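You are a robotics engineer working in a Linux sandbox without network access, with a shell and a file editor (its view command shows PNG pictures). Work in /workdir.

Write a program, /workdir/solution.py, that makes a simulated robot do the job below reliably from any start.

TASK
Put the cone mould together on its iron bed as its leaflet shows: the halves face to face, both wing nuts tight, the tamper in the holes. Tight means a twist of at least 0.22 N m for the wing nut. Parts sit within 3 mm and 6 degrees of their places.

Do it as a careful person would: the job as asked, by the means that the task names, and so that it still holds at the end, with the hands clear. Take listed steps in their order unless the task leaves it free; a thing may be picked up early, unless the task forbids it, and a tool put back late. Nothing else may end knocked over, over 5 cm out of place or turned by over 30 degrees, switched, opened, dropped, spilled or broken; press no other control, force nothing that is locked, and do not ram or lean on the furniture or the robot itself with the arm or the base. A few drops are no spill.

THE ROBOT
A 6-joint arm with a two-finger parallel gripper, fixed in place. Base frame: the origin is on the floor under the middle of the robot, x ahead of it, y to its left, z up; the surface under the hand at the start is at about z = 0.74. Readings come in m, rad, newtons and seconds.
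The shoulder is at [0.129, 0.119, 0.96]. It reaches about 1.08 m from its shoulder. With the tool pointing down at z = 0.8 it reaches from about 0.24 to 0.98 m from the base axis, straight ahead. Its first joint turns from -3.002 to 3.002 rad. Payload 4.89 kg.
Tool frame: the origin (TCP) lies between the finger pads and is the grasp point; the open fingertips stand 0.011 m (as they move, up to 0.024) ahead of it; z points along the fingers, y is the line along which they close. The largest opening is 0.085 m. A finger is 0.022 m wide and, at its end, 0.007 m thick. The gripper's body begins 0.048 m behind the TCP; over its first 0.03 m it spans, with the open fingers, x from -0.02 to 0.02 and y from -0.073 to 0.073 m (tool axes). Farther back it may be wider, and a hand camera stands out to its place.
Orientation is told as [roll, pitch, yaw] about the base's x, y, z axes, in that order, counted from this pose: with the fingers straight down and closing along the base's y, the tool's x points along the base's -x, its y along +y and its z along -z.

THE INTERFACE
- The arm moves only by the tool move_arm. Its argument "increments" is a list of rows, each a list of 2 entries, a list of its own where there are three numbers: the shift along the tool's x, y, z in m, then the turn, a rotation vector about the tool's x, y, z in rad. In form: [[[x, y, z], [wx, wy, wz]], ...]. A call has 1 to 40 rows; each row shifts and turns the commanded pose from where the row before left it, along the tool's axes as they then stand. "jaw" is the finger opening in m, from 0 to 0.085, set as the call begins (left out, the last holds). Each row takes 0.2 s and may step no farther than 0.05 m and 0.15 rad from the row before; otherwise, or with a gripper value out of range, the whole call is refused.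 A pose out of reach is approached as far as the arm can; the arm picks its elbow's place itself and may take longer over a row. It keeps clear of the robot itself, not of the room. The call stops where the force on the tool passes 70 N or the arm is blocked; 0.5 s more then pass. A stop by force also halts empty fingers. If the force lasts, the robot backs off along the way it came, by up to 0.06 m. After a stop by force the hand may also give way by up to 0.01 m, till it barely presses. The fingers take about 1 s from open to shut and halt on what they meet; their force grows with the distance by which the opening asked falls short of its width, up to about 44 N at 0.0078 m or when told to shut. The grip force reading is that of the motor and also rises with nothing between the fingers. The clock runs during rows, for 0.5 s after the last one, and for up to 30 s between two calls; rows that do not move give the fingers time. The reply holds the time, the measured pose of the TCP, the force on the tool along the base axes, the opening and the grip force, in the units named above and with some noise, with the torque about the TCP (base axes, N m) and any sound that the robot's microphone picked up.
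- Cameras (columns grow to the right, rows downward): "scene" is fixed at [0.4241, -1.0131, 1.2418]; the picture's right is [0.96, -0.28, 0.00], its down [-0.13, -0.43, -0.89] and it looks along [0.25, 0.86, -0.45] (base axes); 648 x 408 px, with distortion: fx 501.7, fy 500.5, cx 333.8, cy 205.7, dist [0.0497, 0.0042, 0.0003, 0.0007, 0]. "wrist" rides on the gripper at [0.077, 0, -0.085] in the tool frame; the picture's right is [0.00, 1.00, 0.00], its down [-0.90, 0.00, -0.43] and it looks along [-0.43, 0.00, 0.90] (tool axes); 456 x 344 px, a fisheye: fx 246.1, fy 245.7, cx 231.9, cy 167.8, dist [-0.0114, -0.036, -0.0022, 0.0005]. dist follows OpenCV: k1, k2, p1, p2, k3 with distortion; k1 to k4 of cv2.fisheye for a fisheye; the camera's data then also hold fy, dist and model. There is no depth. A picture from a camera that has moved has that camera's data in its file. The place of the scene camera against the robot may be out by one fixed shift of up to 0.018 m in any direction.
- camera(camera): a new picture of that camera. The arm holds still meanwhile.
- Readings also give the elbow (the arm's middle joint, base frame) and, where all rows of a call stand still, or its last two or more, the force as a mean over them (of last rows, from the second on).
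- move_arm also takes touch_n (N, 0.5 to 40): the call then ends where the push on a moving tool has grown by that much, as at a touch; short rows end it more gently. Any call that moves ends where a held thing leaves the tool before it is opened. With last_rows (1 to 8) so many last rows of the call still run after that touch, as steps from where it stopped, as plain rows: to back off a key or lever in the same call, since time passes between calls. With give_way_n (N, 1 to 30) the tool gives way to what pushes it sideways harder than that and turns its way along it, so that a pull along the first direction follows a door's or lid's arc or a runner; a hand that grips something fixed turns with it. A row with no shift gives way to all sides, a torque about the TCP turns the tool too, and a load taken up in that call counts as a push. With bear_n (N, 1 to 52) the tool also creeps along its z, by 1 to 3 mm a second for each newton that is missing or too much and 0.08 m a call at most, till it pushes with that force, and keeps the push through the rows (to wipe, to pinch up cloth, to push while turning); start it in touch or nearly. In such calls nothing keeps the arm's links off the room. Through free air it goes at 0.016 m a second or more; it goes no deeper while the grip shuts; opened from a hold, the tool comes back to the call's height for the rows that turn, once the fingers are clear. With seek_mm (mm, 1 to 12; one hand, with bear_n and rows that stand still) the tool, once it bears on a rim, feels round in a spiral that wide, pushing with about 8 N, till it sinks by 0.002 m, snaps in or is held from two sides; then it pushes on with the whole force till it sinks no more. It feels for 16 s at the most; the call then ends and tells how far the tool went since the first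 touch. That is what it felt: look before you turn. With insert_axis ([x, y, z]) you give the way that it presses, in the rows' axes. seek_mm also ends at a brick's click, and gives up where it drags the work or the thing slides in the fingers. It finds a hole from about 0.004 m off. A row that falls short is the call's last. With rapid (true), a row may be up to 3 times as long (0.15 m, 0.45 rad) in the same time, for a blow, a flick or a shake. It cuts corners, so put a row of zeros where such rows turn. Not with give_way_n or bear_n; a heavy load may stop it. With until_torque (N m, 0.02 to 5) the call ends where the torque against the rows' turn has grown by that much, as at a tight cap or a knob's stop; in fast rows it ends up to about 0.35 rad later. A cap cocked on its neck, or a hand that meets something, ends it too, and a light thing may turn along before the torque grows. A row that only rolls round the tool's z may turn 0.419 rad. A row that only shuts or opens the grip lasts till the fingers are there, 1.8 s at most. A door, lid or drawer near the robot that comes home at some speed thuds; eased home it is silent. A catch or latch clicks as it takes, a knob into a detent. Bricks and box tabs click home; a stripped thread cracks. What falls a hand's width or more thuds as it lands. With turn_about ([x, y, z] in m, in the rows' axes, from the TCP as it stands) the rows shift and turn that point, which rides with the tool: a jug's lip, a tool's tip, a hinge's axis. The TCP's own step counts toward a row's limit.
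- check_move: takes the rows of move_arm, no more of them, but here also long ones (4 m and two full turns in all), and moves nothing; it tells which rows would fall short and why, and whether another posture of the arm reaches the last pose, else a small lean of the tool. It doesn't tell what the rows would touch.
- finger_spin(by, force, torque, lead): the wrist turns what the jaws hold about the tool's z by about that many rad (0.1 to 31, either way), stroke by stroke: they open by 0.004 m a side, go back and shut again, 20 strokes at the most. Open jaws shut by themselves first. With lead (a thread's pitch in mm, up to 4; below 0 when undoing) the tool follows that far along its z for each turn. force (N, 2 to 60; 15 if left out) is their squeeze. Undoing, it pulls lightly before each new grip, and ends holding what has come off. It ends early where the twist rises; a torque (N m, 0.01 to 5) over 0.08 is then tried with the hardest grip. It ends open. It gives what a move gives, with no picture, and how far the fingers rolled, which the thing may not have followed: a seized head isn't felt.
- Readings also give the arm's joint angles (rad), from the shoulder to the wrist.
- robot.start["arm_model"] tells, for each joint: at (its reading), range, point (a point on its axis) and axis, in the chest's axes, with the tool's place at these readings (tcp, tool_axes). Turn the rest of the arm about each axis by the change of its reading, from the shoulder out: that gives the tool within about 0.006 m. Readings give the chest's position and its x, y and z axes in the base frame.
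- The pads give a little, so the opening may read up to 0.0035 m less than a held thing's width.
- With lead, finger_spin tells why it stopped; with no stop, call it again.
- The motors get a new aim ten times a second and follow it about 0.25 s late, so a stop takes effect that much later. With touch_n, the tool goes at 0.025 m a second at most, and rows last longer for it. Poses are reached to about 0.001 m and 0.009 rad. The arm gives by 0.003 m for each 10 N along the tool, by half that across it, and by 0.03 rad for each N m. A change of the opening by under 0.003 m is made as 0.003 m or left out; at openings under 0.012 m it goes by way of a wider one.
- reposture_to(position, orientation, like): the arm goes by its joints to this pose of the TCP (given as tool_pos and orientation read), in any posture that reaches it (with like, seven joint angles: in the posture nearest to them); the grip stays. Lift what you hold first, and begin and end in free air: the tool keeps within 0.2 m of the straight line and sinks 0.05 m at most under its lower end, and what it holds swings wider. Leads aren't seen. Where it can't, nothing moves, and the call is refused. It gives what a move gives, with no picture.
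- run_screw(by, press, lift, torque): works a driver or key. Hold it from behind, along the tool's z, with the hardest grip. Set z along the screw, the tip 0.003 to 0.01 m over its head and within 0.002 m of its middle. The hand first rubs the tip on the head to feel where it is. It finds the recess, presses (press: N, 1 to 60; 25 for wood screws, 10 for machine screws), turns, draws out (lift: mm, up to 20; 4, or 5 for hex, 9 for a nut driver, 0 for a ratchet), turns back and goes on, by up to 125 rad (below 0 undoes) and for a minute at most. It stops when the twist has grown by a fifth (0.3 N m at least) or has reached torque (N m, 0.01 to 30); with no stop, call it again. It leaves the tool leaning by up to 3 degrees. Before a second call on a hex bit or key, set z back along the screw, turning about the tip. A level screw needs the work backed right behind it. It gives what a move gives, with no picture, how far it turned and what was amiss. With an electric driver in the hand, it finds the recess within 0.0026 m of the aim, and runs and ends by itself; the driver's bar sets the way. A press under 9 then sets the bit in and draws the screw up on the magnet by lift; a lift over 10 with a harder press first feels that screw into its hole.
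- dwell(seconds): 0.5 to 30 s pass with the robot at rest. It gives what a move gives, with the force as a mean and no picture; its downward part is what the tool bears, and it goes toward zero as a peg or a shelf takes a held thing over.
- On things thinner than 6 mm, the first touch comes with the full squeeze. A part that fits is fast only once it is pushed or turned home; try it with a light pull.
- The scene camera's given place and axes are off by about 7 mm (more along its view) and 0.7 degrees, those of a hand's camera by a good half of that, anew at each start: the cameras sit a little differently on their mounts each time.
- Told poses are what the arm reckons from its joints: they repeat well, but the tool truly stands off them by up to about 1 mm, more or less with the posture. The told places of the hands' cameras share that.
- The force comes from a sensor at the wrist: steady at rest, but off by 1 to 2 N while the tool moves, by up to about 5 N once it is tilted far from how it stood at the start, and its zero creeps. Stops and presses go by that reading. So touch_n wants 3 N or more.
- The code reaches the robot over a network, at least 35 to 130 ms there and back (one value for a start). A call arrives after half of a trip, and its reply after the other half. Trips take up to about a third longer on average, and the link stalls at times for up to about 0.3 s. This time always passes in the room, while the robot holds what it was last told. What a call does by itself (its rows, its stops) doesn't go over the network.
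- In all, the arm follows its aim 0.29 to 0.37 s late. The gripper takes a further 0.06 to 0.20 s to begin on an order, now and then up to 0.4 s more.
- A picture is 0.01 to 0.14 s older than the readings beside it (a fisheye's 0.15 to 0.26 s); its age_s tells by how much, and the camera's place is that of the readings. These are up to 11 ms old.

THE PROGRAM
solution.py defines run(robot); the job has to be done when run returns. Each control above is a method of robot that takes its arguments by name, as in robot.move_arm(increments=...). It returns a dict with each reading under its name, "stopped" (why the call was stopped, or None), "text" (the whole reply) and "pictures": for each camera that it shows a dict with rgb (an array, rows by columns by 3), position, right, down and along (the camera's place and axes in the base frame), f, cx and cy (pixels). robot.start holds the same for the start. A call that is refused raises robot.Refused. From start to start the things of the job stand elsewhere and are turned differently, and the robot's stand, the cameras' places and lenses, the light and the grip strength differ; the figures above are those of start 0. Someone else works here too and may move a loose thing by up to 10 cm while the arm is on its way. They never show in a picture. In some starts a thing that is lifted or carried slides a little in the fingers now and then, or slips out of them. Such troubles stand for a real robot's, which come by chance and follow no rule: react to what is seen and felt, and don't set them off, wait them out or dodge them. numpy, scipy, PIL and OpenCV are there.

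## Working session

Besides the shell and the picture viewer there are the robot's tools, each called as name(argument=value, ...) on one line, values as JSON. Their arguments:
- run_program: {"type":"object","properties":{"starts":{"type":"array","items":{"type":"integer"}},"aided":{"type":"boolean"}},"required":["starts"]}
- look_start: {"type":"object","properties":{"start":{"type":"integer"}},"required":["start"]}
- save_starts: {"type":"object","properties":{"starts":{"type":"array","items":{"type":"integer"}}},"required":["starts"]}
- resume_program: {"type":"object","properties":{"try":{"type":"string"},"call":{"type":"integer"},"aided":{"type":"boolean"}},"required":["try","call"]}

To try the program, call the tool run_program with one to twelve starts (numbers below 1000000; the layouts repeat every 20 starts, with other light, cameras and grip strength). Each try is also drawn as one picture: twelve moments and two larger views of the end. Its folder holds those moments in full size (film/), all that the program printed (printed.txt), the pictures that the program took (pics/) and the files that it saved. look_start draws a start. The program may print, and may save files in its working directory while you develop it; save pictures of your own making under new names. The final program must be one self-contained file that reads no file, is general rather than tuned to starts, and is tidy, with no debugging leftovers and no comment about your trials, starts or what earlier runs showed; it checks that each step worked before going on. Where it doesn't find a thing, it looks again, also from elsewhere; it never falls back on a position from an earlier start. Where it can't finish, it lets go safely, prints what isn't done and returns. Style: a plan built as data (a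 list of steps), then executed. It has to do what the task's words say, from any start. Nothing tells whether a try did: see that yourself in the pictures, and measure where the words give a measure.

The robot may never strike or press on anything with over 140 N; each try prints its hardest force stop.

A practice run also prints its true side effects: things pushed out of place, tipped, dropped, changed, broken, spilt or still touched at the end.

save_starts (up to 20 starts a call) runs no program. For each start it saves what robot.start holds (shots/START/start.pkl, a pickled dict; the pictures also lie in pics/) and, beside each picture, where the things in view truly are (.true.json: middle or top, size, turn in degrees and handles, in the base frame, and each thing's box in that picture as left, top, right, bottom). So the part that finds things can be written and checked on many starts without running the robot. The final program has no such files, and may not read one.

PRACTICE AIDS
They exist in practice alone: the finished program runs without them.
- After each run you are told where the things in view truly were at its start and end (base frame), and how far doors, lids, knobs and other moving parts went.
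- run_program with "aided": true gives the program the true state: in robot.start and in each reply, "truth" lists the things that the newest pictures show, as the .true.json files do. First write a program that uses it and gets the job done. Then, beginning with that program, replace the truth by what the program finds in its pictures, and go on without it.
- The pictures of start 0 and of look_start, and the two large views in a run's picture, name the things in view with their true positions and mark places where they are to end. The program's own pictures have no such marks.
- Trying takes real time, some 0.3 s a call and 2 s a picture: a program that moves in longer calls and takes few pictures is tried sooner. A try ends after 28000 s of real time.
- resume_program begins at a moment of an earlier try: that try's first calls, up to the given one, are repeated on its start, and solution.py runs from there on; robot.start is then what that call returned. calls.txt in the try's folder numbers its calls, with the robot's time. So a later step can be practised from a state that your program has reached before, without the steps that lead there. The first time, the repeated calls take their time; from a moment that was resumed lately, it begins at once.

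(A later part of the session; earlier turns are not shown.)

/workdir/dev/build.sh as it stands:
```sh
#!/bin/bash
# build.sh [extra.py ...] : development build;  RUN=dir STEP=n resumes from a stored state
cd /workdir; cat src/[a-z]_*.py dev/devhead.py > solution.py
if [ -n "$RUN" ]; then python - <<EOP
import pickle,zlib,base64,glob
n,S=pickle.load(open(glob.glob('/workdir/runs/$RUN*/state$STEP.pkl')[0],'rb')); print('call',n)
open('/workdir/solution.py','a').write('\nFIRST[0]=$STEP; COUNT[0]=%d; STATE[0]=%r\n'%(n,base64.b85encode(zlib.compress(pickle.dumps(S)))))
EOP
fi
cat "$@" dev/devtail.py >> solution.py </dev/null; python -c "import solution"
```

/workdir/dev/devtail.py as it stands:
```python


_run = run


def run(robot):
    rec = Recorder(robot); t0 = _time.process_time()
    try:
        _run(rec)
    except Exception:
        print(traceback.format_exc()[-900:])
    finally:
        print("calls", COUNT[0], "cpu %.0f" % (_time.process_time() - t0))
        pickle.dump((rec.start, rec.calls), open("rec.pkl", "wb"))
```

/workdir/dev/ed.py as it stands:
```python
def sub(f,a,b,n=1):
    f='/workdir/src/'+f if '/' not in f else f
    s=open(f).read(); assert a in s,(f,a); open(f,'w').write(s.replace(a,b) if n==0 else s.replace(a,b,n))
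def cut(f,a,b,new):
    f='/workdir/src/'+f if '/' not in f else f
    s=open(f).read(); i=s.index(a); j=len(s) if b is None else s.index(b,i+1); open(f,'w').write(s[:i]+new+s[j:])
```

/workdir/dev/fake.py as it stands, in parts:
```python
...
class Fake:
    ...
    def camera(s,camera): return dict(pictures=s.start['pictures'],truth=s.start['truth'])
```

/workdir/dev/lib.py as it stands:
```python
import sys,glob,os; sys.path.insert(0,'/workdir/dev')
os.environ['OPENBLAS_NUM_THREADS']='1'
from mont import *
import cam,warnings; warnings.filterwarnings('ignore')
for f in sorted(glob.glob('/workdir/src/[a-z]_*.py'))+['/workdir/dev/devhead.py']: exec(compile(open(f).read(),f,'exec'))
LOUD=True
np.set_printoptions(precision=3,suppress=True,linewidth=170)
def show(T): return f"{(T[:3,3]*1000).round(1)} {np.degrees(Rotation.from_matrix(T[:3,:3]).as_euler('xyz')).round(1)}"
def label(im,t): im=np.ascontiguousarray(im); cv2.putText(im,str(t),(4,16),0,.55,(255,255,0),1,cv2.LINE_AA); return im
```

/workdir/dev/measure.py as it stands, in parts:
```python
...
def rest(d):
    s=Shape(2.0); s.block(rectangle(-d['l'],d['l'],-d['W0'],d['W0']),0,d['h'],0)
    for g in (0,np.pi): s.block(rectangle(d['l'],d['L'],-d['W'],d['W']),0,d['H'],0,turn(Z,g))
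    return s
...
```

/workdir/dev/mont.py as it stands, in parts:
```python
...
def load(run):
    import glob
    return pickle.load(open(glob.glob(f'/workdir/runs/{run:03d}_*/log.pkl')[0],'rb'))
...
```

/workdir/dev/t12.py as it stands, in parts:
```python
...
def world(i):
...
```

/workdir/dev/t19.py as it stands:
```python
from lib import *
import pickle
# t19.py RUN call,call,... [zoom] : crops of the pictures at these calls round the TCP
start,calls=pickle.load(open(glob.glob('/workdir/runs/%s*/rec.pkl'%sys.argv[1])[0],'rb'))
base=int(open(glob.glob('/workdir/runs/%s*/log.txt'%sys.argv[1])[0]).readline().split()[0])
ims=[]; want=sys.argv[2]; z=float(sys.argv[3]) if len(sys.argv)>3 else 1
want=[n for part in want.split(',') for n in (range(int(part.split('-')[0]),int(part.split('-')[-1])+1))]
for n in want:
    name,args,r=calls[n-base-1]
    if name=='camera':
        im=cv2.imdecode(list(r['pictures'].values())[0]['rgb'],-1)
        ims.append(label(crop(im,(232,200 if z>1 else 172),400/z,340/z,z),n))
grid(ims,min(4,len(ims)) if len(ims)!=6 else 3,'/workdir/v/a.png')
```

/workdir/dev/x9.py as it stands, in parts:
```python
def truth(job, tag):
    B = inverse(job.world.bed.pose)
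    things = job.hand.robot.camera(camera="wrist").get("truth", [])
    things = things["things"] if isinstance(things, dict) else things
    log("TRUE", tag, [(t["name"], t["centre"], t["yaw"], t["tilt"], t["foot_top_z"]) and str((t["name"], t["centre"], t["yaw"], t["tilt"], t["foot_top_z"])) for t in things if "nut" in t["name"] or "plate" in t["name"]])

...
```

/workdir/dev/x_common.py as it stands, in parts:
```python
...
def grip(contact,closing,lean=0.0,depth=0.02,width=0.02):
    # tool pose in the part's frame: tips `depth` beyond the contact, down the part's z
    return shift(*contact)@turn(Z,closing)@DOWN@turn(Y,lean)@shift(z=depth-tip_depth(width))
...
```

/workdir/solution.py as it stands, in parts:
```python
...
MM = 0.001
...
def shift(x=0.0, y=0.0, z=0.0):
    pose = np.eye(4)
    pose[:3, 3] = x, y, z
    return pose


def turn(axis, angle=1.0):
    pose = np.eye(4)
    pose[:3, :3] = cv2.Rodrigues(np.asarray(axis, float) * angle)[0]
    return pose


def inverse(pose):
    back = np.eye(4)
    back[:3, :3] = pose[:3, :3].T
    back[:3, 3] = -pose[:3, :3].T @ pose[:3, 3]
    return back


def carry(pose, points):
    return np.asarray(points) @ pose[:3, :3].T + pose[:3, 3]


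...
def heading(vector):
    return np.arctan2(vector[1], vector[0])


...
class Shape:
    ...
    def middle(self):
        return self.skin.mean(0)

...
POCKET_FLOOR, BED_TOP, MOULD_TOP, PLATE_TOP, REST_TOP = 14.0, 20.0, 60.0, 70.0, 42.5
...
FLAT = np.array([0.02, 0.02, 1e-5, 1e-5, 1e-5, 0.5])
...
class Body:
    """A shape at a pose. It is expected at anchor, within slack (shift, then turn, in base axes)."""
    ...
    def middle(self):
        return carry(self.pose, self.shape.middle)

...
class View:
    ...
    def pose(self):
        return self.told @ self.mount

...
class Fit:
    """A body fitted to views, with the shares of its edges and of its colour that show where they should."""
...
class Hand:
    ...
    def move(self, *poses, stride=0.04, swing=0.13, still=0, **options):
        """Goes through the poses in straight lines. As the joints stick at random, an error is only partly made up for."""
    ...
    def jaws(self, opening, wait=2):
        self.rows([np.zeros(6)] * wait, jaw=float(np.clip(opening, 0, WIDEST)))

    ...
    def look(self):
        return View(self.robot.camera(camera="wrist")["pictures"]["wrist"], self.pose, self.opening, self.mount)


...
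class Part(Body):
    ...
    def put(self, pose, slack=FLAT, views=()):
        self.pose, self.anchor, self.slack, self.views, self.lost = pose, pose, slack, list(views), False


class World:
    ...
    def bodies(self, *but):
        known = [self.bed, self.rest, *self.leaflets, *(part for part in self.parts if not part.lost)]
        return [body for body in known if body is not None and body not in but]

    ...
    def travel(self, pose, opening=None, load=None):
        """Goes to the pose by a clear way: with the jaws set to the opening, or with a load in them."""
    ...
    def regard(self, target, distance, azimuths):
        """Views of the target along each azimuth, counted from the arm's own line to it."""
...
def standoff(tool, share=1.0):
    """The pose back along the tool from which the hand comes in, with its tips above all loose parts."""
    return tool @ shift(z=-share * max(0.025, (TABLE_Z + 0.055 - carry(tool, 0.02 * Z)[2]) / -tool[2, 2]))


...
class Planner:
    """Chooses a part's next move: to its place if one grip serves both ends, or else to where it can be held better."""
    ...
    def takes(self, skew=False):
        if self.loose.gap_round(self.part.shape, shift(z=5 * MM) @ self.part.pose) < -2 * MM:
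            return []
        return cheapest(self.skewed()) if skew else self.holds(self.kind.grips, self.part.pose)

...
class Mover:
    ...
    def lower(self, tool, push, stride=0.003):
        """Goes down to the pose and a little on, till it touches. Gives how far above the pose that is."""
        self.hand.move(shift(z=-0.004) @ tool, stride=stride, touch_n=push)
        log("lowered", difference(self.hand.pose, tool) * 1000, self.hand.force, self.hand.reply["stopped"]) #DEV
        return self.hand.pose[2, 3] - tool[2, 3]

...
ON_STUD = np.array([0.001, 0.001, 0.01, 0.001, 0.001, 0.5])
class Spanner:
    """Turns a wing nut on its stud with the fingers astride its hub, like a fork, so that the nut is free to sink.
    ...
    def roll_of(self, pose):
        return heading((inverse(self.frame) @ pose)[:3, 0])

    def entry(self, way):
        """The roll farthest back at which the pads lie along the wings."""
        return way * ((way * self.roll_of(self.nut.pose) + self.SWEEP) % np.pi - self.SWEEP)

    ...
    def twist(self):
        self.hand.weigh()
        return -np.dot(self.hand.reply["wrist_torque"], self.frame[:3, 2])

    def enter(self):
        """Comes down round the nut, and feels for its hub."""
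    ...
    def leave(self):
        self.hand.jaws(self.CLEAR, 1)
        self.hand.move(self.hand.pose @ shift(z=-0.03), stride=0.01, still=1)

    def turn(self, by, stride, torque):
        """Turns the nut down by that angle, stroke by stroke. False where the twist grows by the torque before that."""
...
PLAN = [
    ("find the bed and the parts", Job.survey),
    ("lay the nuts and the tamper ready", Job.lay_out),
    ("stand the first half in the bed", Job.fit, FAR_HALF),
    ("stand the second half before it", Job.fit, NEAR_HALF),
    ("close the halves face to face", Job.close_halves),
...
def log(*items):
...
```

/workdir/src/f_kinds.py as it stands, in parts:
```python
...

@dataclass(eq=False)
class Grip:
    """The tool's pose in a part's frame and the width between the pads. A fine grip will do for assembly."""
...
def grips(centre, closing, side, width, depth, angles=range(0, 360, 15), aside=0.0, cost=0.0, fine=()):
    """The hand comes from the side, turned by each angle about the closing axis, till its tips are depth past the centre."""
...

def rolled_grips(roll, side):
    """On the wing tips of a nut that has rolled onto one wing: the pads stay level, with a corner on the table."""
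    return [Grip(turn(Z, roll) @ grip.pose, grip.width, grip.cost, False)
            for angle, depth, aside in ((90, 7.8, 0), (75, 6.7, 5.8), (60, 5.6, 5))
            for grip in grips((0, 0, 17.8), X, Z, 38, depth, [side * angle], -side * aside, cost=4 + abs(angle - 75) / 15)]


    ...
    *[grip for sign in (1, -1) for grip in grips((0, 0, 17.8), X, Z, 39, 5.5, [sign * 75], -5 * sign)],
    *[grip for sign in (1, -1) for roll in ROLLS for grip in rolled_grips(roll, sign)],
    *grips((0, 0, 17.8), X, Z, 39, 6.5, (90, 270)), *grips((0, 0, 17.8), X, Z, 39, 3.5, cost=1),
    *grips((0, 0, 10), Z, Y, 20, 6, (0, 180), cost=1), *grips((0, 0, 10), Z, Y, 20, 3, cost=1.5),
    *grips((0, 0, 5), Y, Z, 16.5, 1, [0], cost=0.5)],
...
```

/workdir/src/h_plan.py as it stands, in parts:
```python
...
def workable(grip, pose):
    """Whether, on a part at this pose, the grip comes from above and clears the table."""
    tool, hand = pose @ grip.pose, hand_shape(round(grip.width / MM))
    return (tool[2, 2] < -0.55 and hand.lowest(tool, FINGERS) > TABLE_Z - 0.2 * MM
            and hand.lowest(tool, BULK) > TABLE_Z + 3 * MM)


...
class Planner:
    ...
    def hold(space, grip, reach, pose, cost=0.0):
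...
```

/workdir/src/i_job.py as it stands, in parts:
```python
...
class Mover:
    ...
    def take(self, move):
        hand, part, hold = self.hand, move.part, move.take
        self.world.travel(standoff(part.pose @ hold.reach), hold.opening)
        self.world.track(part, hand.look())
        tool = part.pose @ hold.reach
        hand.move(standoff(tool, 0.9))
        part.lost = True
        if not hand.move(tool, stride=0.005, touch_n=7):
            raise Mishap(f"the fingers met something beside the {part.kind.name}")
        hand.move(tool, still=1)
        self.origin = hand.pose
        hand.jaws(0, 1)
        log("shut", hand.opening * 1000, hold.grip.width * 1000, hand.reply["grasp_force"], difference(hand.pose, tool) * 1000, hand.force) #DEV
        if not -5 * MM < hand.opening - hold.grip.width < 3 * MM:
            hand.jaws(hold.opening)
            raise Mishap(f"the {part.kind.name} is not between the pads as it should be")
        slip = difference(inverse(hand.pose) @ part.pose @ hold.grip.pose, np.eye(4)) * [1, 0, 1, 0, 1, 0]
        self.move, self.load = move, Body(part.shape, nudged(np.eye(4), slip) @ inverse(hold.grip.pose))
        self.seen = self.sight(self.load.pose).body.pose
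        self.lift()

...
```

resume_program(try="018_start0", call=301)

```text
start 0: the program ran to its end; ended at 844 s after 61 calls; force stops 0; side effects: none; picture: runs/020_start0/film.png
truly, at the start (base frame, m): mould half middle [0.864, -0.247, 0.763], turned -113.0 degrees; end clamp middle [0.668, -0.332, 0.757], turned 66.0 degrees; mould half middle [0.68, -0.062, 0.763], turned 178.0 degrees; end clamp middle [0.865, -0.431, 0.757], turned -178.0 degrees; filling plate middle [0.571, -0.45, 0.745], turned -81.0 degrees; pin tamper middle [0.571, -0.141, 0.749], turned 88.0 degrees; wing nut middle [0.724, -0.508, 0.748], turned -52.0 degrees; wing nut middle [0.677, -0.409, 0.748], turned 125.0 degrees; cork middle [0.57, 0.0, 0.75], turned -90.0 degrees; match holder middle [0.645, 0.04, 0.768], turned -90.0 degrees; cork middle [0.57, 0.06, 0.75], turned -90.0 degrees; cork middle [0.57, 0.12, 0.75], turned -90.0 degrees; brass burner middle [0.645, 0.14, 0.768], turned -90.0 degrees; sliding lid middle [0.765, 0.047, 0.75], turned -90.0 degrees; cork middle [0.57, 0.18, 0.75], turned -90.0 degrees
truly, at the end (base frame, m): mould half middle [0.767, -0.34, 0.777], turned 90.0 degrees; end clamp middle [0.775, -0.413, 0.777], turned -90.0 degrees; mould half middle [0.783, -0.34, 0.777], turned -90.0 degrees; end clamp middle [0.775, -0.268, 0.777], turned 90.0 degrees; filling plate middle [0.775, -0.34, 0.805], turned 90.0 degrees; pin tamper middle [0.775, -0.159, 0.775], turned -179.0 degrees; wing nut middle [0.775, -0.252, 0.822], turned 26.0 degrees; wing nut middle [0.629, -0.383, 0.751], turned -128.0 degrees; cork middle [0.57, 0.0, 0.75], turned -90.0 degrees; mould leaflet middle [1.022, -0.302, 0.873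], turned -88.0 degrees; match holder middle [0.645, 0.04, 0.768], turned -90.0 degrees; cork middle [0.57, 0.06, 0.75], turned -90.0 degrees
While trying to nuts: the wing nut is not between the pads as it should be.
While trying to nuts: the wing nut is not between the pads as it should be.
While trying to nuts: the wing nut is not between the pads as it should be.
Not done: nuts.
calls 362 cpu 46
```

```bash
cd /workdir; cut -c1-200 runs/020_start0/log.txt | sed 's/stopped in row.*/S/'
```

```text
301 == 9 nuts t 690.50
308 examine wing nut 0.63 0.97 True (606.5 -357.4 747.8|90.0 -18.9 -69.5) [0.41 0.20 0.23 9.49 -75.98 28.04]
308 STAGE wing nut 24.32 (585.8 -365.2 765.4|-180.0 30.0 -159.5) -> (568.3 -328.9 769.7|171.1 -39.0 33.0)
310 track wing nut 0.50 0.85 19.94 [-0.19 0.39 0.00 0.00 0.00 29.11] [[20.40 0.08]]
314 shut 16.00 38.00 43.70 [-0.11 -0.64 3.35 3.68 -2.18 -1.15] [-3.20 1.10 8.00]
315 MISHAP the wing nut is not between the pads as it should be
322 search wing nut 0.53 0.95 False (608.0 -374.0 749.7|89.6 -20.7 -106.4)
322 STAGE wing nut 24.31 (587.1 -367.3 767.4|-178.0 29.6 164.5) -> (571.4 -346.8 769.7|171.1 -39.0 78.0)
324 track wing nut 0.52 0.78 22.91 [-2.88 0.10 -0.00 0.00 0.00 -56.31] [[23.34 0.02]]
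328 STOP move_arm S
328 shut 11.20 38.00 15.90 [-0.14 0.17 0.21 1.43 -1.41 2.13] [-2.00 -1.10 0.90]
329 MISHAP the wing nut is not between the pads as it should be
336 search wing nut 0.52 0.94 False (621.5 -370.7 749.1|90.8 -21.0 -129.8)
342 examine wing nut 0.48 0.89 True (621.6 -371.1 747.8|90.0 -18.9 -129.7) [0.07 -0.40 -1.30 36.37 -13.46 -1.69]
348 examine wing nut 0.51 0.86 True (621.5 -370.6 747.6|85.5 -17.9 -129.4) [15.38 -12.97 0.00 -0.00 0.00 -1041.09]
348 STAGE wing nut 24.25 (605.6 -357.2 766.7|178.9 25.7 138.7) -> (601.7 -372.8 769.7|171.1 -39.0 123.0)
350 track wing nut 0.54 0.72 26.25 [-0.06 -0.40 0.00 -0.00 -0.00 -26.88] [[26.24 0.00]]
354 STOP move_arm S
354 shut 0.00 38.00 35.80 [-0.06 0.51 0.68 -1.08 3.43 2.61] [-1.20 0.00 -0.60]
355 MISHAP the wing nut is not between the pads as it should be
362 search wing nut 0.53 0.95 True (628.9 -382.7 740.0|0.0 -0.0 -128.5)
```

```bash
cd /workdir/dev; python t19.py 020 310,318,320,324,332,350,358,360 2.5; python - <<'E'
import pickle,glob
s,c=pickle.load(open(glob.glob('/workdir/runs/020*/rec.pkl')[0],'rb'))
for n in (312,313,314,326,327,328,352,353,354):
    name,a,r=c[n-302]; print(n,a.get('jaw'),r['tool_pos'],r['width'],r['grasp_force'],r['wrist_force'],str(r['stopped'])[:150])
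E
```

```text
312 None [0.586, -0.3658, 0.7653] 0.0564 0.1 [-1.9, -0.9, 0.6] None
313 None [0.5859, -0.3658, 0.7655] 0.0564 0.1 [-2.0, -1.0, 0.4] None
314 0.0 [0.5857, -0.366, 0.7687] 0.016 43.7 [-3.2, 1.1, 8.0] None
326 None [0.5885, -0.368, 0.7667] 0.0559 0.1 [-2.0, -0.5, 0.8] None
327 None [0.588, -0.3691, 0.7667] 0.0559 0.1 [-1.6, -0.4, 0.5] None
328 0.0 [0.5879, -0.3684, 0.7669] 0.0112 15.9 [-2.0, -1.1, 0.9] stopped in row 1: the held thing left the tool; the commanded pose is now the measured one
352 None [0.6053, -0.3574, 0.7675] 0.0559 0.0 [-1.8, -0.3, 0.5] None
353 None [0.6055, -0.357, 0.7665] 0.0559 0.1 [-1.2, -0.7, 0.8] None
354 0.0 [0.6058, -0.3567, 0.7674] 0.0 35.8 [-1.2, 0.0, -0.6] stopped in row 1: the held thing left the tool; the commanded pose is now the measured one
```

View /workdir/v/a.png

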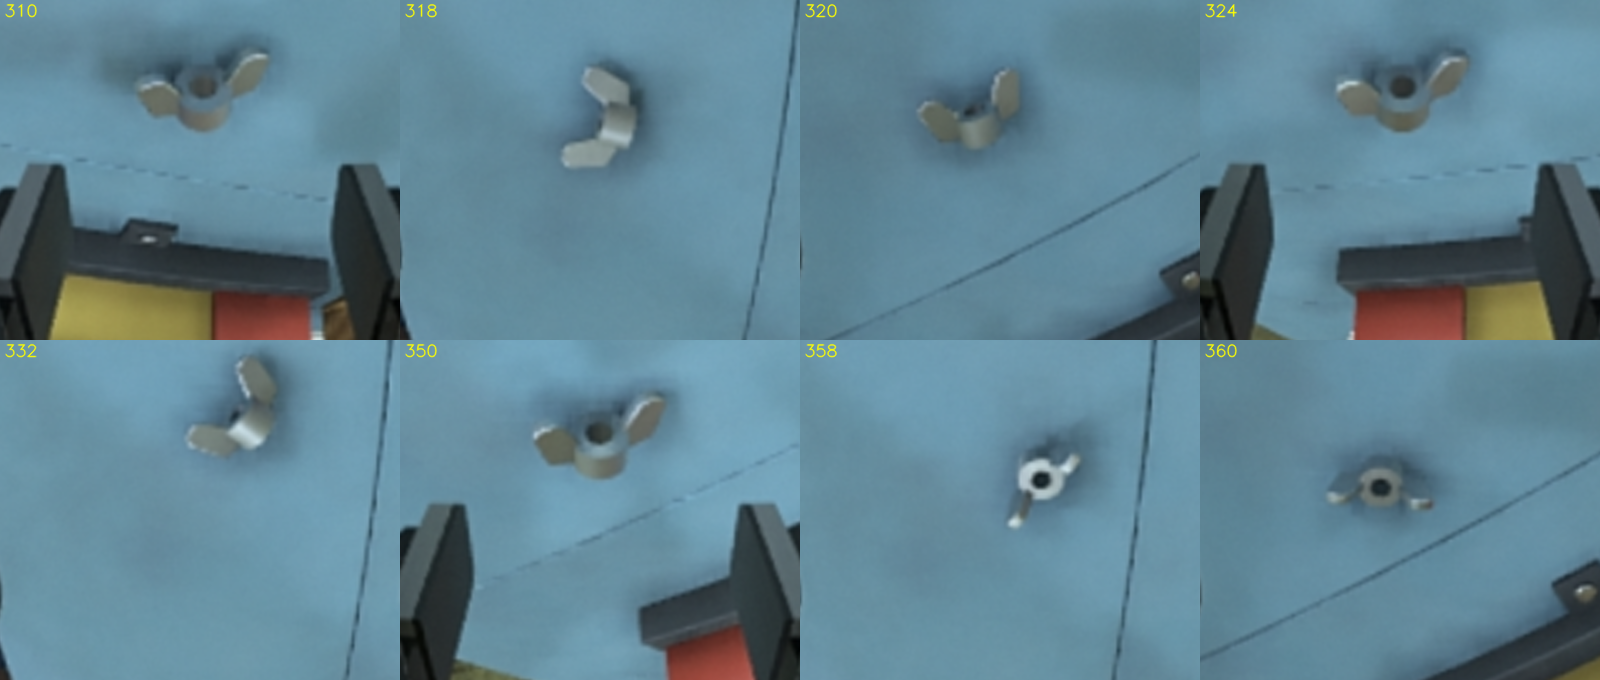

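```bash
cd /workdir; cat > dev/x12.py <<'E'
def nuts(job):
    W, hand, mover = job.world, job.hand, job.mover; bed = W.bed.pose
    W.parts[5].put(W.rest.pose @ shift(z=REST_TOP * MM))
    A = W.parts[6]; A.put(bed @ shift(-0.088, 0, 0.0705) @ turn(Z, np.radians(115.7))); A.seated = True
    part = W.parts[7]
    part.put(shift(.6065, -.3574, .7478) @ turn(Z, np.radians(-69.5)) @ turn(Y, np.radians(-18.9)) @ turn(X, np.radians(90)), FLAT)
    t = [t for t in Planner(W, part).takes() if t.grip.width == .038 and (part.pose @ t.reach)[2, 2] < -.99][0]
    tool = part.pose @ t.reach
    W.travel(standoff(tool), .046); hand.look(); hand.move(shift(z=.003) @ tool, stride=.005); mover.lower(tool, 3, .0015)
    for w in (.042, .039, .036, .033, .029):
        hand.jaws(w); log("jaw", w, hand.opening * 1000, hand.reply["grasp_force"], hand.force, (hand.pose - tool)[:3, 3] * 1000); hand.look()
    hand.move(shift(z=.02) @ tool, stride=.004); hand.look(); hand.jaws(0); hand.robot.dwell(seconds=5); hand.look(); log(hand.opening * 1000)
PLAN.append(("nuts", nuts))
E
RUN=017 STEP=9 bash dev/build.sh dev/x12.py; sed -i 's/COUNT\[0\]=184/COUNT[0]=301/' solution.py
```

```text
call 184
```

resume_program(try="018_start0", call=301)

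```text
start 0: the program ran to its end; ended at 715 s after 19 calls; force stops 0; side effects: mould nut1 is still touched; picture: runs/021_start0/film.png
truly, at the start (base frame, m): mould half middle [0.864, -0.247, 0.763], turned -113.0 degrees; end clamp middle [0.668, -0.332, 0.757], turned 66.0 degrees; mould half middle [0.68, -0.062, 0.763], turned 178.0 degrees; end clamp middle [0.865, -0.431, 0.757], turned -178.0 degrees; filling plate middle [0.571, -0.45, 0.745], turned -81.0 degrees; pin tamper middle [0.571, -0.141, 0.749], turned 88.0 degrees; wing nut middle [0.724, -0.508, 0.748], turned -52.0 degrees; wing nut middle [0.677, -0.409, 0.748], turned 125.0 degrees; cork middle [0.57, 0.0, 0.75], turned -90.0 degrees; match holder middle [0.645, 0.04, 0.768], turned -90.0 degrees; cork middle [0.57, 0.06, 0.75], turned -90.0 degrees; cork middle [0.57, 0.12, 0.75], turned -90.0 degrees; brass burner middle [0.645, 0.14, 0.768], turned -90.0 degrees; sliding lid middle [0.765, 0.047, 0.75], turned -90.0 degrees; cork middle [0.57, 0.18, 0.75], turned -90.0 degrees
truly, at the end (base frame, m): mould half middle [0.767, -0.34, 0.777], turned 90.0 degrees; end clamp middle [0.775, -0.413, 0.777], turned -90.0 degrees; mould half middle [0.783, -0.34, 0.777], turned -90.0 degrees; end clamp middle [0.775, -0.268, 0.777], turned 90.0 degrees; filling plate middle [0.775, -0.34, 0.805], turned 90.0 degrees; pin tamper middle [0.775, -0.159, 0.775], turned -179.0 degrees; wing nut middle [0.775, -0.252, 0.822], turned 26.0 degrees; wing nut middle [0.597, -0.361, 0.768], turned -68.0 degrees; cork middle [0.57, 0.0, 0.75], turned -90.0 degrees; match holder middle [0.645, 0.04, 0.768], turned -90.0 degrees; cork middle [0.57, 0.06, 0.75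], turned -90.0 degrees; mould leaflet middle [1.022, -0.302, 0.873], turned -88.0 degrees; sliding lid middle [0.765, 0.047, 0.75], turned -90.0 degrees
The mould is put together.
calls 320 cpu 1
```

```bash
cd /workdir; cut -c1-200 runs/021_start0/log.txt | sed 's/stopped in row.*/S/'; cd dev; python t19.py 021 302-320 3
```

```text
301 == 9 nuts t 690.50
305 lowered [0.17 -1.06 -1.74 -2.82 4.28 3.21] [-0.10 0.20 1.10] S
306 jaw 0.04 42.30 0.20 [0.00 -0.20 1.20] [0.17 -1.06 -1.04]
308 jaw 0.04 38.40 0.30 [-0.60 0.30 3.40] [0.17 -0.96 -0.54]
310 STOP move_arm S
310 jaw 0.04 38.10 15.40 [0.30 0.30 0.10] [0.17 -0.96 -0.24]
312 jaw 0.03 38.10 22.20 [0.10 0.30 -0.20] [0.17 -0.96 -0.24]
314 jaw 0.03 38.10 41.30 [0.40 0.50 0.20] [0.17 -0.96 -0.14]
320 38.10
```

View /workdir/v/a.png

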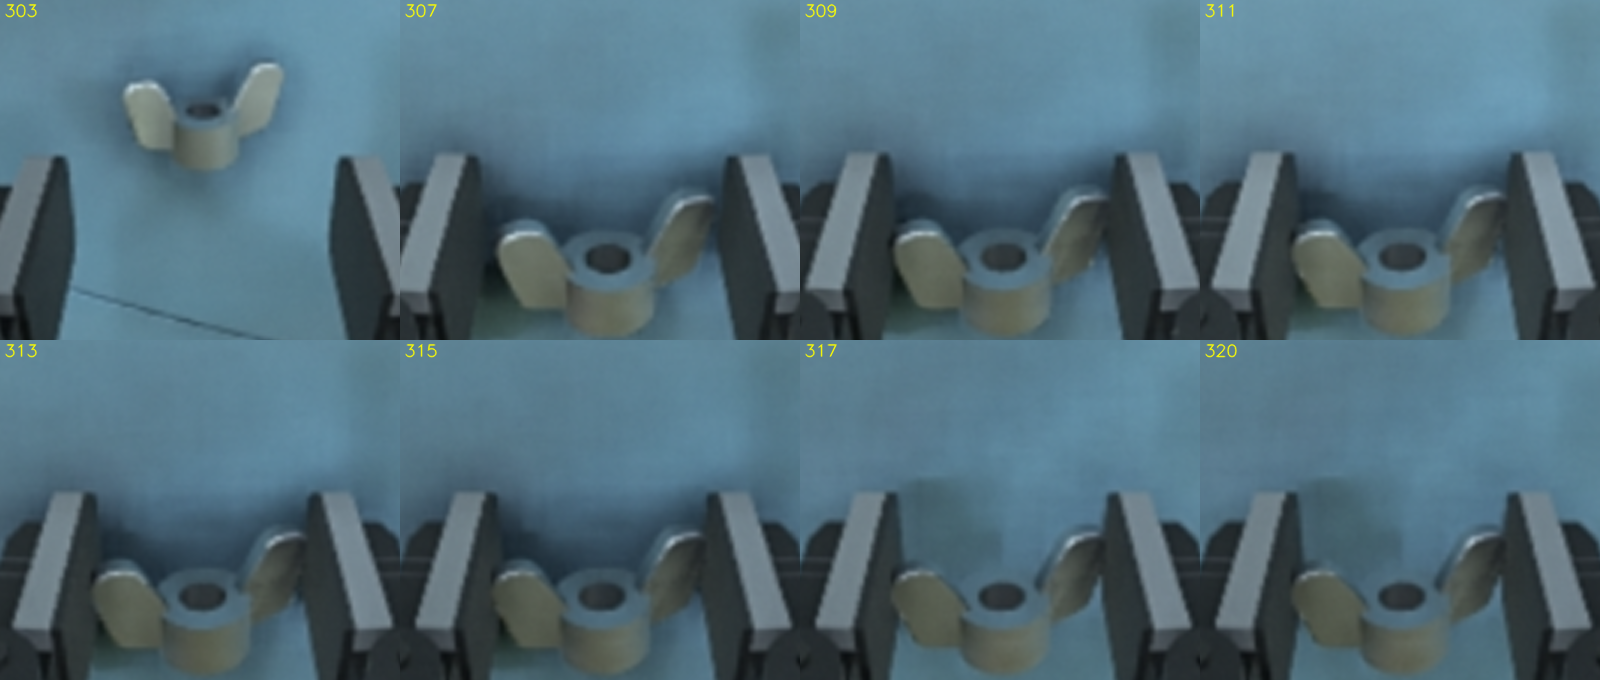

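```bash
cd /workdir/dev; python - <<'E'
from ed import *
cut('f_kinds.py','def rolled_grips','@dataclass(eq=False)\nclass Kind','')
sub('f_kinds.py','''    *[grip for sign in (1, -1) for roll in ROLLS for grip in rolled_grips(roll, sign)],
''','''    *[Grip(turn(Z, roll) @ grip.pose, grip.width, 4, False)
      for roll in ROLLS for grip in grips((0, 0, 17.8), X, Z, 38, 8.3, (90, 270))],
''')
sub('h_plan.py','TABLE_Z - 0.2 * MM','TABLE_Z - 0.7 * MM')
sub('i_job.py','''        hand.jaws(0, 1)
''','''        hand.jaws(hold.grip.width - 2 * MM, 1)
        hand.jaws(0, 1)
''')
sub('f_kinds.py','''    *grips((0, 0, 17.8), X, Z, 39, 6.5, (90, 270)), *grips((0, 0, 17.8), X, Z, 39, 3.5, cost=1),
''','''    *grips((0, 0, 17.8), X, Z, 39, 6.5, (90, 270)), *grips((0, 0, 17.8), X, Z, 39, 3.5, cost=2),
''')
import pickle,glob
s,c=pickle.load(open(glob.glob('/workdir/runs/021*/rec.pkl')[0],'rb')); print(c[310-302][2]['stopped'])
E
cd ..; RUN=017 STEP=9 bash dev/build.sh dev/x11.py; sed -i 's/COUNT\[0\]=184/COUNT[0]=301/' solution.py
```

```text
stopped in row 2: the held thing left the tool; the commanded pose is now the measured one
call 184
```

resume_program(try="018_start0", call=301)

```text
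start 0: the program ran to its end; ended at 1392 s after 263 calls; force stops 0; side effects: gift leaflet is still touched; picture: runs/022_start0/film.png
truly, at the start (base frame, m): mould half middle [0.864, -0.247, 0.763], turned -113.0 degrees; end clamp middle [0.668, -0.332, 0.757], turned 66.0 degrees; mould half middle [0.68, -0.062, 0.763], turned 178.0 degrees; end clamp middle [0.865, -0.431, 0.757], turned -178.0 degrees; filling plate middle [0.571, -0.45, 0.745], turned -81.0 degrees; pin tamper middle [0.571, -0.141, 0.749], turned 88.0 degrees; wing nut middle [0.724, -0.508, 0.748], turned -52.0 degrees; wing nut middle [0.677, -0.409, 0.748], turned 125.0 degrees; cork middle [0.57, 0.0, 0.75], turned -90.0 degrees; match holder middle [0.645, 0.04, 0.768], turned -90.0 degrees; cork middle [0.57, 0.06, 0.75], turned -90.0 degrees; cork middle [0.57, 0.12, 0.75], turned -90.0 degrees; brass burner middle [0.645, 0.14, 0.768], turned -90.0 degrees; sliding lid middle [0.765, 0.047, 0.75], turned -90.0 degrees; cork middle [0.57, 0.18, 0.75], turned -90.0 degrees
truly, at the end (base frame, m): mould half middle [0.767, -0.34, 0.777], turned 90.0 degrees; end clamp middle [0.775, -0.413, 0.777], turned -90.0 degrees; end clamp middle [0.775, -0.268, 0.777], turned 90.0 degrees; filling plate middle [0.775, -0.34, 0.805], turned 90.0 degrees; pin tamper middle [0.775, -0.339, 0.802], turned -90.0 degrees; wing nut middle [0.775, -0.252, 0.822], turned -106.0 degrees; wing nut middle [0.775, -0.428, 0.821], turned 180.0 degrees; gift box leaflet middle [1.062, 0.244, 0.873], turned -78.0 degrees; sliding lid middle [0.765, 0.047, 0.75], turned -90.0 degrees; gift box middle [0.765, 0.26, 0.777], turned -90.0 degrees; mould leaflet middle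 [1.022, -0.302, 0.873], turned -88.0 degrees; match holder middle [0.645, 0.04, 0.768], turned -90.0 degrees; brass burner middle [0.645, 0.14, 0.768], turned -90.0 degrees
While trying to nuts: the pin tamper does not sit at its place.
While trying to nuts: the part was not found.
ceback (most recent call last):
  File "solution.py", line 1898, in run
    _run(rec)
    ~~~~^^^^^
  File "solution.py", line 1784, in run
    job.recover()
    ~~~~~~~~~~~^^
  File "solution.py", line 1756, in recover
    self.world.find_lost()
    ~~~~~~~~~~~~~~~~~~~~^^
  File "solution.py", line 1213, in find_lost
    self.search(hull, LEDGES)
    ~~~~~~~~~~~^^^^^^^^^^^^^^
  File "solution.py", line 1176, in search
    if fit.edges > 0.52 or self.examine(part):
                           ~~~~~~~~~~~~^^^^^^
  File "solution.py", line 1182, in examine
    views = self.regard(part.middle, 0.12 + reach, (-1.1, 0, 1.1))
  File "solution.py", line 1095, in regard
    self.travel(pose, WIDEST)
    ~~~~~~~~~~~^^^^^^^^^^^^^^
  File "solution.py", line 1086, in travel
    raise Mishap(f"the arm stopped on its way ({hand.reply['stopped']})")
<run_path>.Mishap: the arm stopped on its way (None)

calls 564 cpu 242
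```

```bash
cd /workdir; cut -c1-200 runs/022_start0/log.txt | sed 's/stopped in row.*/S/'
```

```text
301 == 9 nuts t 690.50
308 examine wing nut 0.64 0.97 True (606.5 -357.4 747.8|90.0 -18.9 -69.5) [0.41 0.17 0.23 9.49 -75.98 27.99]
308 STAGE wing nut 23.97 (589.8 -363.7 762.5|180.0 -0.0 -159.5) -> (574.3 -324.3 767.3|161.1 -53.9 45.0)
310 track wing nut 0.54 0.94 28.10 [-0.09 0.14 -0.00 -0.00 -0.00 11.81] [[28.43 0.01]]
315 STOP move_arm S
315 shut 38.10 38.00 28.40 [0.28 0.11 0.23 2.52 -6.53 -1.30] [-0.60 1.20 2.30]
316 sight 0.51 0.00 [0.14 -0.98 -17.19] w 38.10
320 sight 0.43 0.00 [-0.03 0.15 11.93] w 38.10
322 lowered [-0.17 -0.55 0.36 -1.55 -2.72 1.93] [-3.10 -2.50 0.10] S
330 examine wing nut 0.46 0.95 True (575.3 -329.4 740.0|-0.0 0.0 -38.9) [-1.76 -1.20 -0.00 -0.00 -0.00 -3034.29]
330 FETCH wing nut 0.87 (575.3 -329.4 769.6|-180.0 0.0 51.1) -> (775.2 -427.9 846.6|-180.0 0.0 -179.9)
332 track wing nut 0.50 0.88 20.80 [0.24 0.05 0.00 0.00 0.00 -0.95] [[21.92 0.02]]
337 STOP move_arm S
337 shut 38.80 39.00 15.10 [0.19 0.03 0.08 1.56 -1.25 3.85] [-0.40 0.20 1.00]
338 sight 0.47 0.00 [0.23 -1.17 -41.96] w 38.80
341 sight 0.50 0.00 [-0.07 1.11 48.39] w 38.80
341 slid (-1.4 -0.0 1.1|-0.0 2.8 0.0)
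344 settled [0.16 -0.01 -0.17 0.02 -4.61 3.45]
345 lowered [0.56 -0.21 -0.27 0.02 -4.61 3.45] [-0.10 0.00 1.00] S
353 gauge set 0.47 0.95 (88.2 0.0 77.1|0.0 0.0 -179.9) plate (0.3 -0.6 59.5|0.0 -0.0 0.0)
353 spanner 0
356 hub 16.80 [-0.40 0.40 1.10]
357 stroke True 4.47 [-0.06 -0.02 0.02] [-0.50 0.70 0.40] 20.40
359 stroke True 3.14 [-0.10 0.01 0.01] [0.00 0.60 0.50] 20.40
361 stroke True 3.15 [-0.10 0.05 0.01] [0.10 1.00 -0.10] 20.70
363 stroke True 3.14 [-0.09 -0.01 0.01] [-0.30 0.90 0.00] 20.10
365 stroke True 3.15 [-0.10 0.00 0.03] [-0.30 0.90 0.10] 20.40
367 stroke True 3.14 [-0.14 0.02 0.00] [-0.10 0.90 0.60] 20.40
369 stroke True 3.14 [-0.07 0.05 0.01] [0.10 0.70 0.20] 20.70
371 stroke True 2.41 [-0.07 0.07 0.01] [0.20 0.70 0.20] 20.10
379 gauge run 0.42 0.96 (88.1 0.2 71.5|0.0 0.0 145.5) plate (0.1 -0.3 59.0|0.0 0.0 -0.1)
379 spanner 0
382 hub 16.80 [-0.40 0.60 0.40]
384 zero -0.02
386 stroke True 3.86 [-0.06 -0.03 0.02] [-0.40 0.60 0.90] 20.40
389 stroke True 3.15 [-0.04 0.02 0.00] [-0.10 0.40 0.40] 20.40
392 stroke True 3.14 [-0.13 0.04 0.01] [0.10 1.00 0.60] 20.70
394 stroke False 2.96 [-0.03 0.01 0.00] [-0.10 0.30 0.60] 19.60
395 snug 0.00 2.61
397 more -0.02 2.65 19.60 [0.00 0.30 0.30]
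399 more 0.06 2.69 20.40 [-0.10 0.40 -0.40]
401 more 0.10 2.73 20.70 [-0.30 0.60 0.60]
403 more 0.07 2.77 20.70 [-0.30 0.40 -0.10]
405 more 0.08 2.81 20.70 [0.70 0.20 0.20]
407 more 0.09 2.85 20.70 [0.80 1.10 0.40]
409 more 0.11 2.89 21.30 [0.10 -0.10 0.50]
411 more 0.11 2.93 21.30 [-0.10 0.20 0.30]
413 more 0.10 2.97 21.30 [0.10 0.60 1.00]
415 more 0.07 3.01 20.70 [0.00 0.90 0.60]
417 more 0.06 3.05 20.40 [0.20 0.60 0.40]
419 more 0.06 3.06 20.40 [0.70 3.30 0.10]
421 more 0.05 3.06 20.40 [1.90 2.50 -0.10]
423 more 0.05 3.06 20.10 [1.00 5.60 0.60]
431 gauge tight 0.41 0.96 (88.2 -0.0 68.9|0.0 0.0 89.6) plate (0.2 -0.8 59.5|0.0 0.0 0.1)
431 spanner 0
434 hub 16.80 [0.30 0.50 0.90]
436 zero -0.03
437 stroke False 1.77 [-0.04 -0.09 0.00] [-0.30 0.30 0.30] 20.10
438 snug -0.01 1.41
440 more 0.03 1.44 20.40 [0.00 0.40 0.00]
442 more 0.05 1.49 20.40 [0.00 0.10 0.80]
444 more 0.05 1.53 20.40 [-0.20 0.80 0.50]
446 more 0.04 1.56 20.40 [0.10 0.60 0.80]
448 more 0.04 1.60 20.40 [0.20 0.50 0.60]
450 more 0.04 1.65 20.40 [-0.10 0.80 0.60]
452 more 0.06 1.68 20.40 [0.40 1.10 0.30]
454 more 0.04 1.72 20.40 [-0.30 0.30 0.00]
456 more 0.04 1.76 20.70 [0.00 0.40 0.20]
458 more 0.06 1.80 20.70 [0.00 0.10 0.40]
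460 more 0.05 1.84 20.70 [0.10 0.70 0.60]
462 more 0.05 1.88 20.70 [0.40 0.80 0.40]
464 more 0.05 1.92 20.70 [-0.30 0.40 0.30]
466 more 0.05 1.96 20.40 [3.00 -0.70 0.20]
474 gauge tight 0.38 0.94 (-87.8 0.5 70.0|-0.0 0.0 -16.5) plate (-0.6 0.0 59.9|0.0 0.1 -0.6)
480 gauge end 0.43 0.95 (88.1 -0.0 68.4|0.0 0.0 89.6) plate (0.0 -0.1 59.3|0.0 0.0 -0.5)
480 FETCH pin tamper 1.09 (774.9 -160.1 811.6|-180.0 0.0 -179.8) -> (775.1 -339.9 839.1|-180.0 -0.0 -89.9)
482 track pin tamper 0.54 0.89 28.69 [-0.35 0.64 0.00 0.00 -0.00 13.22] [[28.74 0.01]]
487 shut 18.00 17.00 43.70 [0.13 0.19 0.27 8.97 2.14 -2.25] [-0.70 0.80 1.10]
488 sight 0.52 0.88 [0.44 -3.49 47.53] w 18.00
491 sight 0.66 0.93 [-0.10 0.02 6.82] w 18.00
494 settled [0.25 0.16 -0.20 -5.01 -2.00 -1.33]
495 lowered [0.05 -0.04 -0.10 3.99 -4.00 -1.34] [0.60 0.80 1.20] S
501 confirm pin tamper 0.55 0.92 [-1.16 -0.01 0.43 19.92 6.54 -1.26]
501 MISHAP the pin tamper does not sit at its place
508 search pin tamper 0.40 0.65 False (783.8 -339.1 819.6|91.7 0.4 -89.9)
514 examine pin tamper 0.39 0.60 True (784.2 -339.3 819.6|91.7 0.4 -89.9) [0.42 -0.16 -0.00 0.00 0.00 -0.24]
520 MISHAP the part was not found
527 vanished pin tamper 11.02 99.87 281.00
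527 search pin tamper 0.33 0.67 False (550.3 -572.3 770.9|42.6 0.9 -179.2)
557 search pin tamper 0.34 0.62 True (784.2 -339.0 818.6|90.0 -0.0 -90.1)
563 examine pin tamper 0.40 0.61 False (784.2 -339.3 819.0|90.6 0.5 -89.9) [-0.02 -0.24 0.43 9.42 -10.47 3.82]
563 search wing nut 0.37 0.69 False (1094.5 29.5 747.0|71.6 -36.1 -170.0)
```

```bash
cd /workdir; cat > dev/x13.py <<'E'
def gauge(job, part, tag):
    W = job.world; views = W.regard(part.middle, 0.15, (-1.3, 0, 1.3)); B = inverse(W.bed.pose)
    fit = Fit(Body(part.shape, part.pose, ON_STUD), views, W.bodies(part), 3 * MM)
    plate = W.parts[4]; pf = Fit(Body(plate.shape, plate.pose, np.array([.001,.001,.01,1e-3,1e-3,.01])), views, W.bodies(plate), 0)
    log("gauge", tag, fit.edges, fit.colour, B @ fit.body.pose, "plate", B @ pf.body.pose); part.put(fit.body.pose)
    things = job.hand.robot.camera(camera="wrist").get("truth", [])
    things = things["things"] if isinstance(things, dict) else things
    log("TRUE", [str((t["name"], t["tilt"], t["foot_top_z"])) for t in things if "nut" in t["name"] or "plate" in t["name"]])

def nuts(job):
    W, hand, mover = job.world, job.hand, job.mover; bed = W.bed.pose
    W.parts[5].put(W.rest.pose @ shift(z=REST_TOP * MM))
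    A = W.parts[6]; A.put(bed @ shift(-0.088, 0, 0.0705) @ turn(Z, np.radians(-16.5))); A.seated = True
    B = W.parts[7]; B.put(bed @ shift(0.088, 0, 0.0695) @ turn(Z, np.radians(90))); B.seated = True
    for nut, limit in ((A, .25), (B, .45), (A, .45), (B, .45)):
        S = Spanner(W, nut); S.enter(); hand.jaws(.02); log("zero", S.twist()); total = 0
        for k in range(24):
            if S.roll_of(hand.pose) > 2.6 or k == 0:
                if k: S.roll(S.entry(1) - S.roll_of(hand.pose), .4, jaw=S.CLEAR)
                S.roll(.6, .1, jaw=.02)
            by = .3 if abs(S.twist()) < .15 else .1
            S.roll(by, .05); total += by; nut.put(nut.pose @ turn(Z, -by)); t = S.twist(); log("more", total, t, hand.opening * 1000, hand.force)
            if t > limit: break
        S.leave()
        gauge(job, nut, "tight")
PLAN.append(("nuts", nuts))
E
RUN=017 STEP=9 bash dev/build.sh dev/x13.py; sed -i 's/COUNT\[0\]=184/COUNT[0]=480/' solution.py; cd dev; python - <<'E'
exec(open('t12.py').read().split('if __name__')[0])
for i in range(20):
    W,S=world(i); L=min(W.leaflets,key=lambda l:np.linalg.norm(l.pose[:2,3]-W.bed.pose[:2,3])); B=inverse(L.pose)
    pts=np.vstack([carry(B,p.cloud) for p in W.parts if not p.lost]); k=pts[:,1].argmax()
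    print(i,'bed',(carry(B,W.bed.pose[:3,3])[:2]*1000).round(),'deepest',(pts[k,:2]*1000).round(),'xr',(np.array([pts[:,0].min(),pts[:,0].max()])*1000).round(),'reach %.2f'%max(np.linalg.norm(p.middle[:2]-[.06,0]) for p in W.parts),[((B@l.pose)[:2,3]*1000).round().tolist()+[round(np.degrees(heading((B@l.pose)[:3,0])))] for l in W.leaflets if l is not L])
E
```

```text
call 184
0 bed [  28. -154.] deepest [-109.  -30.] xr [-266.  232.] reach 0.91 []
1 bed [  67. -155.] deepest [ 85. -36.] xr [-78. 295.] reach 0.84 []
2 bed [  50. -181.] deepest [  68. -104.] xr [-164.  258.] reach 0.87 [[-384.0, 14.0, 80]]
3 bed [  47. -185.] deepest [-84. -45.] xr [-228.  278.] reach 0.87 []
4 bed [ 101. -153.] deepest [ 323. -112.] xr [-189.  324.] reach 0.91 []
5 bed [  31. -178.] deepest [-43. -54.] xr [-140.  307.] reach 0.96 []
6 bed [ -19. -191.] deepest [-190.  -35.] xr [-288.  205.] reach 0.98 []
7 bed [  -9. -180.] deepest [-257.  -60.] xr [-273.  226.] reach 0.94 []
8 bed [  40. -167.] deepest [-180. -116.] xr [-276.  239.] reach 0.89 [[-422.0, 24.0, -5]]
9 bed [  11. -188.] deepest [-140.  -82.] xr [-265.  156.] reach 0.94 []
10 bed [  -5. -184.] deepest [  7. -49.] xr [-211.  209.] reach 0.86 [[-355.0, -20.0, 98]]
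11 bed [   6. -168.] deepest [109. -70.] xr [-269.  207.] reach 0.88 []
12 bed [  10. -127.] deepest [-135.  -57.] xr [-209.  228.] reach 0.91 []
13 bed [  59. -183.] deepest [-59. -38.] xr [-231.  280.] reach 1.01 []
14 bed [  30. -169.] deepest [ 89. -32.] xr [-238.  236.] reach 0.90 []
15 bed [  48. -173.] deepest [-191.  -38.] xr [-205.  248.] reach 0.87 []
16 bed [ -25. -140.] deepest [-254.  -25.] xr [-305.  184.] reach 0.90 []
17 bed [  38. -180.] deepest [ 46. -69.] xr [-247.  244.] reach 0.96 []
18 bed [  71. -167.] deepest [272. -64.] xr [-213.  283.] reach 0.93 []
19 bed [   6. -163.] deepest [108. -20.] xr [-278.  213.] reach 0.99 []
```

resume_program(try="022_start0", call=480, aided=true)

```text
start 0: the program ran to its end; ended at 1326 s after 146 calls; force stops 0; side effects: none; picture: runs/023_start0/film.png
truly, at the start (base frame, m): mould half middle [0.864, -0.247, 0.763], turned -113.0 degrees; end clamp middle [0.668, -0.332, 0.757], turned 66.0 degrees; mould half middle [0.68, -0.062, 0.763], turned 178.0 degrees; end clamp middle [0.865, -0.431, 0.757], turned -178.0 degrees; filling plate middle [0.571, -0.45, 0.745], turned -81.0 degrees; pin tamper middle [0.571, -0.141, 0.749], turned 88.0 degrees; wing nut middle [0.724, -0.508, 0.748], turned -52.0 degrees; wing nut middle [0.677, -0.409, 0.748], turned 125.0 degrees; cork middle [0.57, 0.0, 0.75], turned -90.0 degrees; match holder middle [0.645, 0.04, 0.768], turned -90.0 degrees; cork middle [0.57, 0.06, 0.75], turned -90.0 degrees; cork middle [0.57, 0.12, 0.75], turned -90.0 degrees; brass burner middle [0.645, 0.14, 0.768], turned -90.0 degrees; sliding lid middle [0.765, 0.047, 0.75], turned -90.0 degrees; cork middle [0.57, 0.18, 0.75], turned -90.0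 degrees
truly, at the end (base frame, m): mould half middle [0.767, -0.34, 0.777], turned 90.0 degrees; end clamp middle [0.775, -0.413, 0.777], turned -90.0 degrees; mould half middle [0.783, -0.34, 0.777], turned -90.0 degrees; end clamp middle [0.775, -0.268, 0.777], turned 90.0 degrees; filling plate middle [0.775, -0.34, 0.805], turned 90.0 degrees; pin tamper middle [0.775, -0.159, 0.775], turned -179.0 degrees; wing nut middle [0.775, -0.252, 0.821], turned -61.0 degrees; wing nut middle [0.775, -0.428, 0.821], turned 169.0 degrees; mould leaflet middle [1.022, -0.302, 0.873], turned -88.0 degrees
The mould is put together.
calls 626 cpu 5
```

```bash
cd /workdir; cut -c1-200 runs/023_start0/log.txt | sed 's/stopped in row.*/S/'
```

```text
480 == 9 nuts t 1084.50
480 spanner 0
483 hub 16.80 [3.40 -0.30 1.00]
485 zero 0.00
489 more 0.30 0.06 20.40 [3.40 -1.00 0.00]
492 more 0.60 0.04 20.40 [3.20 -1.30 0.60]
495 more 0.90 0.05 20.40 [2.40 -0.20 0.70]
498 more 1.20 0.05 20.70 [0.70 0.50 0.30]
501 more 1.50 0.04 20.70 [0.00 0.60 0.10]
504 more 1.80 0.05 20.70 [0.50 0.40 0.30]
507 more 2.10 0.08 21.30 [0.10 0.10 0.80]
510 more 2.40 0.07 20.70 [1.20 3.10 0.40]
513 more 2.70 0.10 21.30 [0.30 0.40 0.00]
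516 more 3.00 0.13 18.90 [3.40 -0.30 0.10]
519 more 3.30 0.14 18.90 [3.90 -0.80 0.10]
522 more 3.60 0.15 18.90 [3.70 -0.90 0.80]
525 more 3.90 0.14 18.90 [0.60 0.60 0.90]
530 more 4.20 0.19 20.10 [0.40 -0.30 0.70]
533 more 4.30 0.16 19.60 [-0.10 0.70 0.70]
536 more 4.40 0.16 19.60 [0.10 0.70 0.20]
539 more 4.50 0.17 19.60 [-0.50 -0.20 0.70]
542 more 4.60 0.17 19.60 [0.00 -0.40 1.00]
545 more 4.70 0.18 19.60 [0.80 -0.10 0.50]
548 more 4.80 0.20 19.60 [0.60 0.30 1.00]
551 more 4.90 0.22 20.10 [1.10 0.30 1.40]
554 more 5.00 0.24 20.10 [0.50 1.10 1.30]
557 more 5.10 0.22 20.10 [-0.20 0.20 0.60]
560 more 5.20 0.23 20.10 [1.40 0.50 0.80]
568 gauge tight 0.41 0.95 (-87.8 0.6 69.2|-0.0 -0.0 46.1) plate (-0.6 0.3 59.6|0.0 0.0 -0.5)
569 TRUE [('filling plate', 0, [0.8, 0.81]) ('wing nut', 0, [0.81, 0.832]) ('wing nut', 0, [0.81, 0.832])]
569 spanner 0
572 hub 16.80 [-0.10 0.10 1.20]
574 zero -0.01
578 more 0.30 1.02 26.00 [6.00 -1.50 0.50]
579 TEXT out of reach, approached as far as the arm can: row 1 (row 1: the arm can't take that pose from this posture; short by 0.0 m and 0.052 rad)
586 gauge tight 0.40 0.96 (88.2 0.1 69.0|-0.0 0.0 84.1) plate (0.1 -0.0 59.2|0.0 -0.0 -0.5)
587 TRUE [('filling plate', 0, [0.8, 0.81]) ('wing nut', 0, [0.81, 0.832]) ('wing nut', 0, [0.81, 0.832])]
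587 spanner 0
590 hub 16.80 [1.00 1.20 0.50]
592 zero 0.02
596 more 0.30 0.00 20.10 [-0.30 0.10 0.60]
599 more 0.60 2.25 28.40 [-0.70 -0.80 1.30]
607 gauge tight 0.43 0.95 (-87.9 0.3 69.7|-0.0 -0.0 29.2) plate (-0.8 0.1 59.6|0.0 0.0 -0.5)
608 TRUE [('filling plate', 0, [0.8, 0.81]) ('wing nut', 0, [0.81, 0.832]) ('wing nut', 0, [0.81, 0.832])]
608 spanner 0
611 hub 16.80 [0.80 0.60 0.80]
613 zero -0.01
617 more 0.30 0.95 26.00 [0.30 -0.10 1.40]
625 gauge tight 0.41 0.96 (88.1 -0.0 68.8|-0.0 0.0 79.0) plate (0.1 -0.1 59.2|0.0 -0.0 -0.4)
626 TRUE [('filling plate', 0, [0.8, 0.81]) ('wing nut', 0, [0.81, 0.832]) ('wing nut', 0, [0.81, 0.832])]
```

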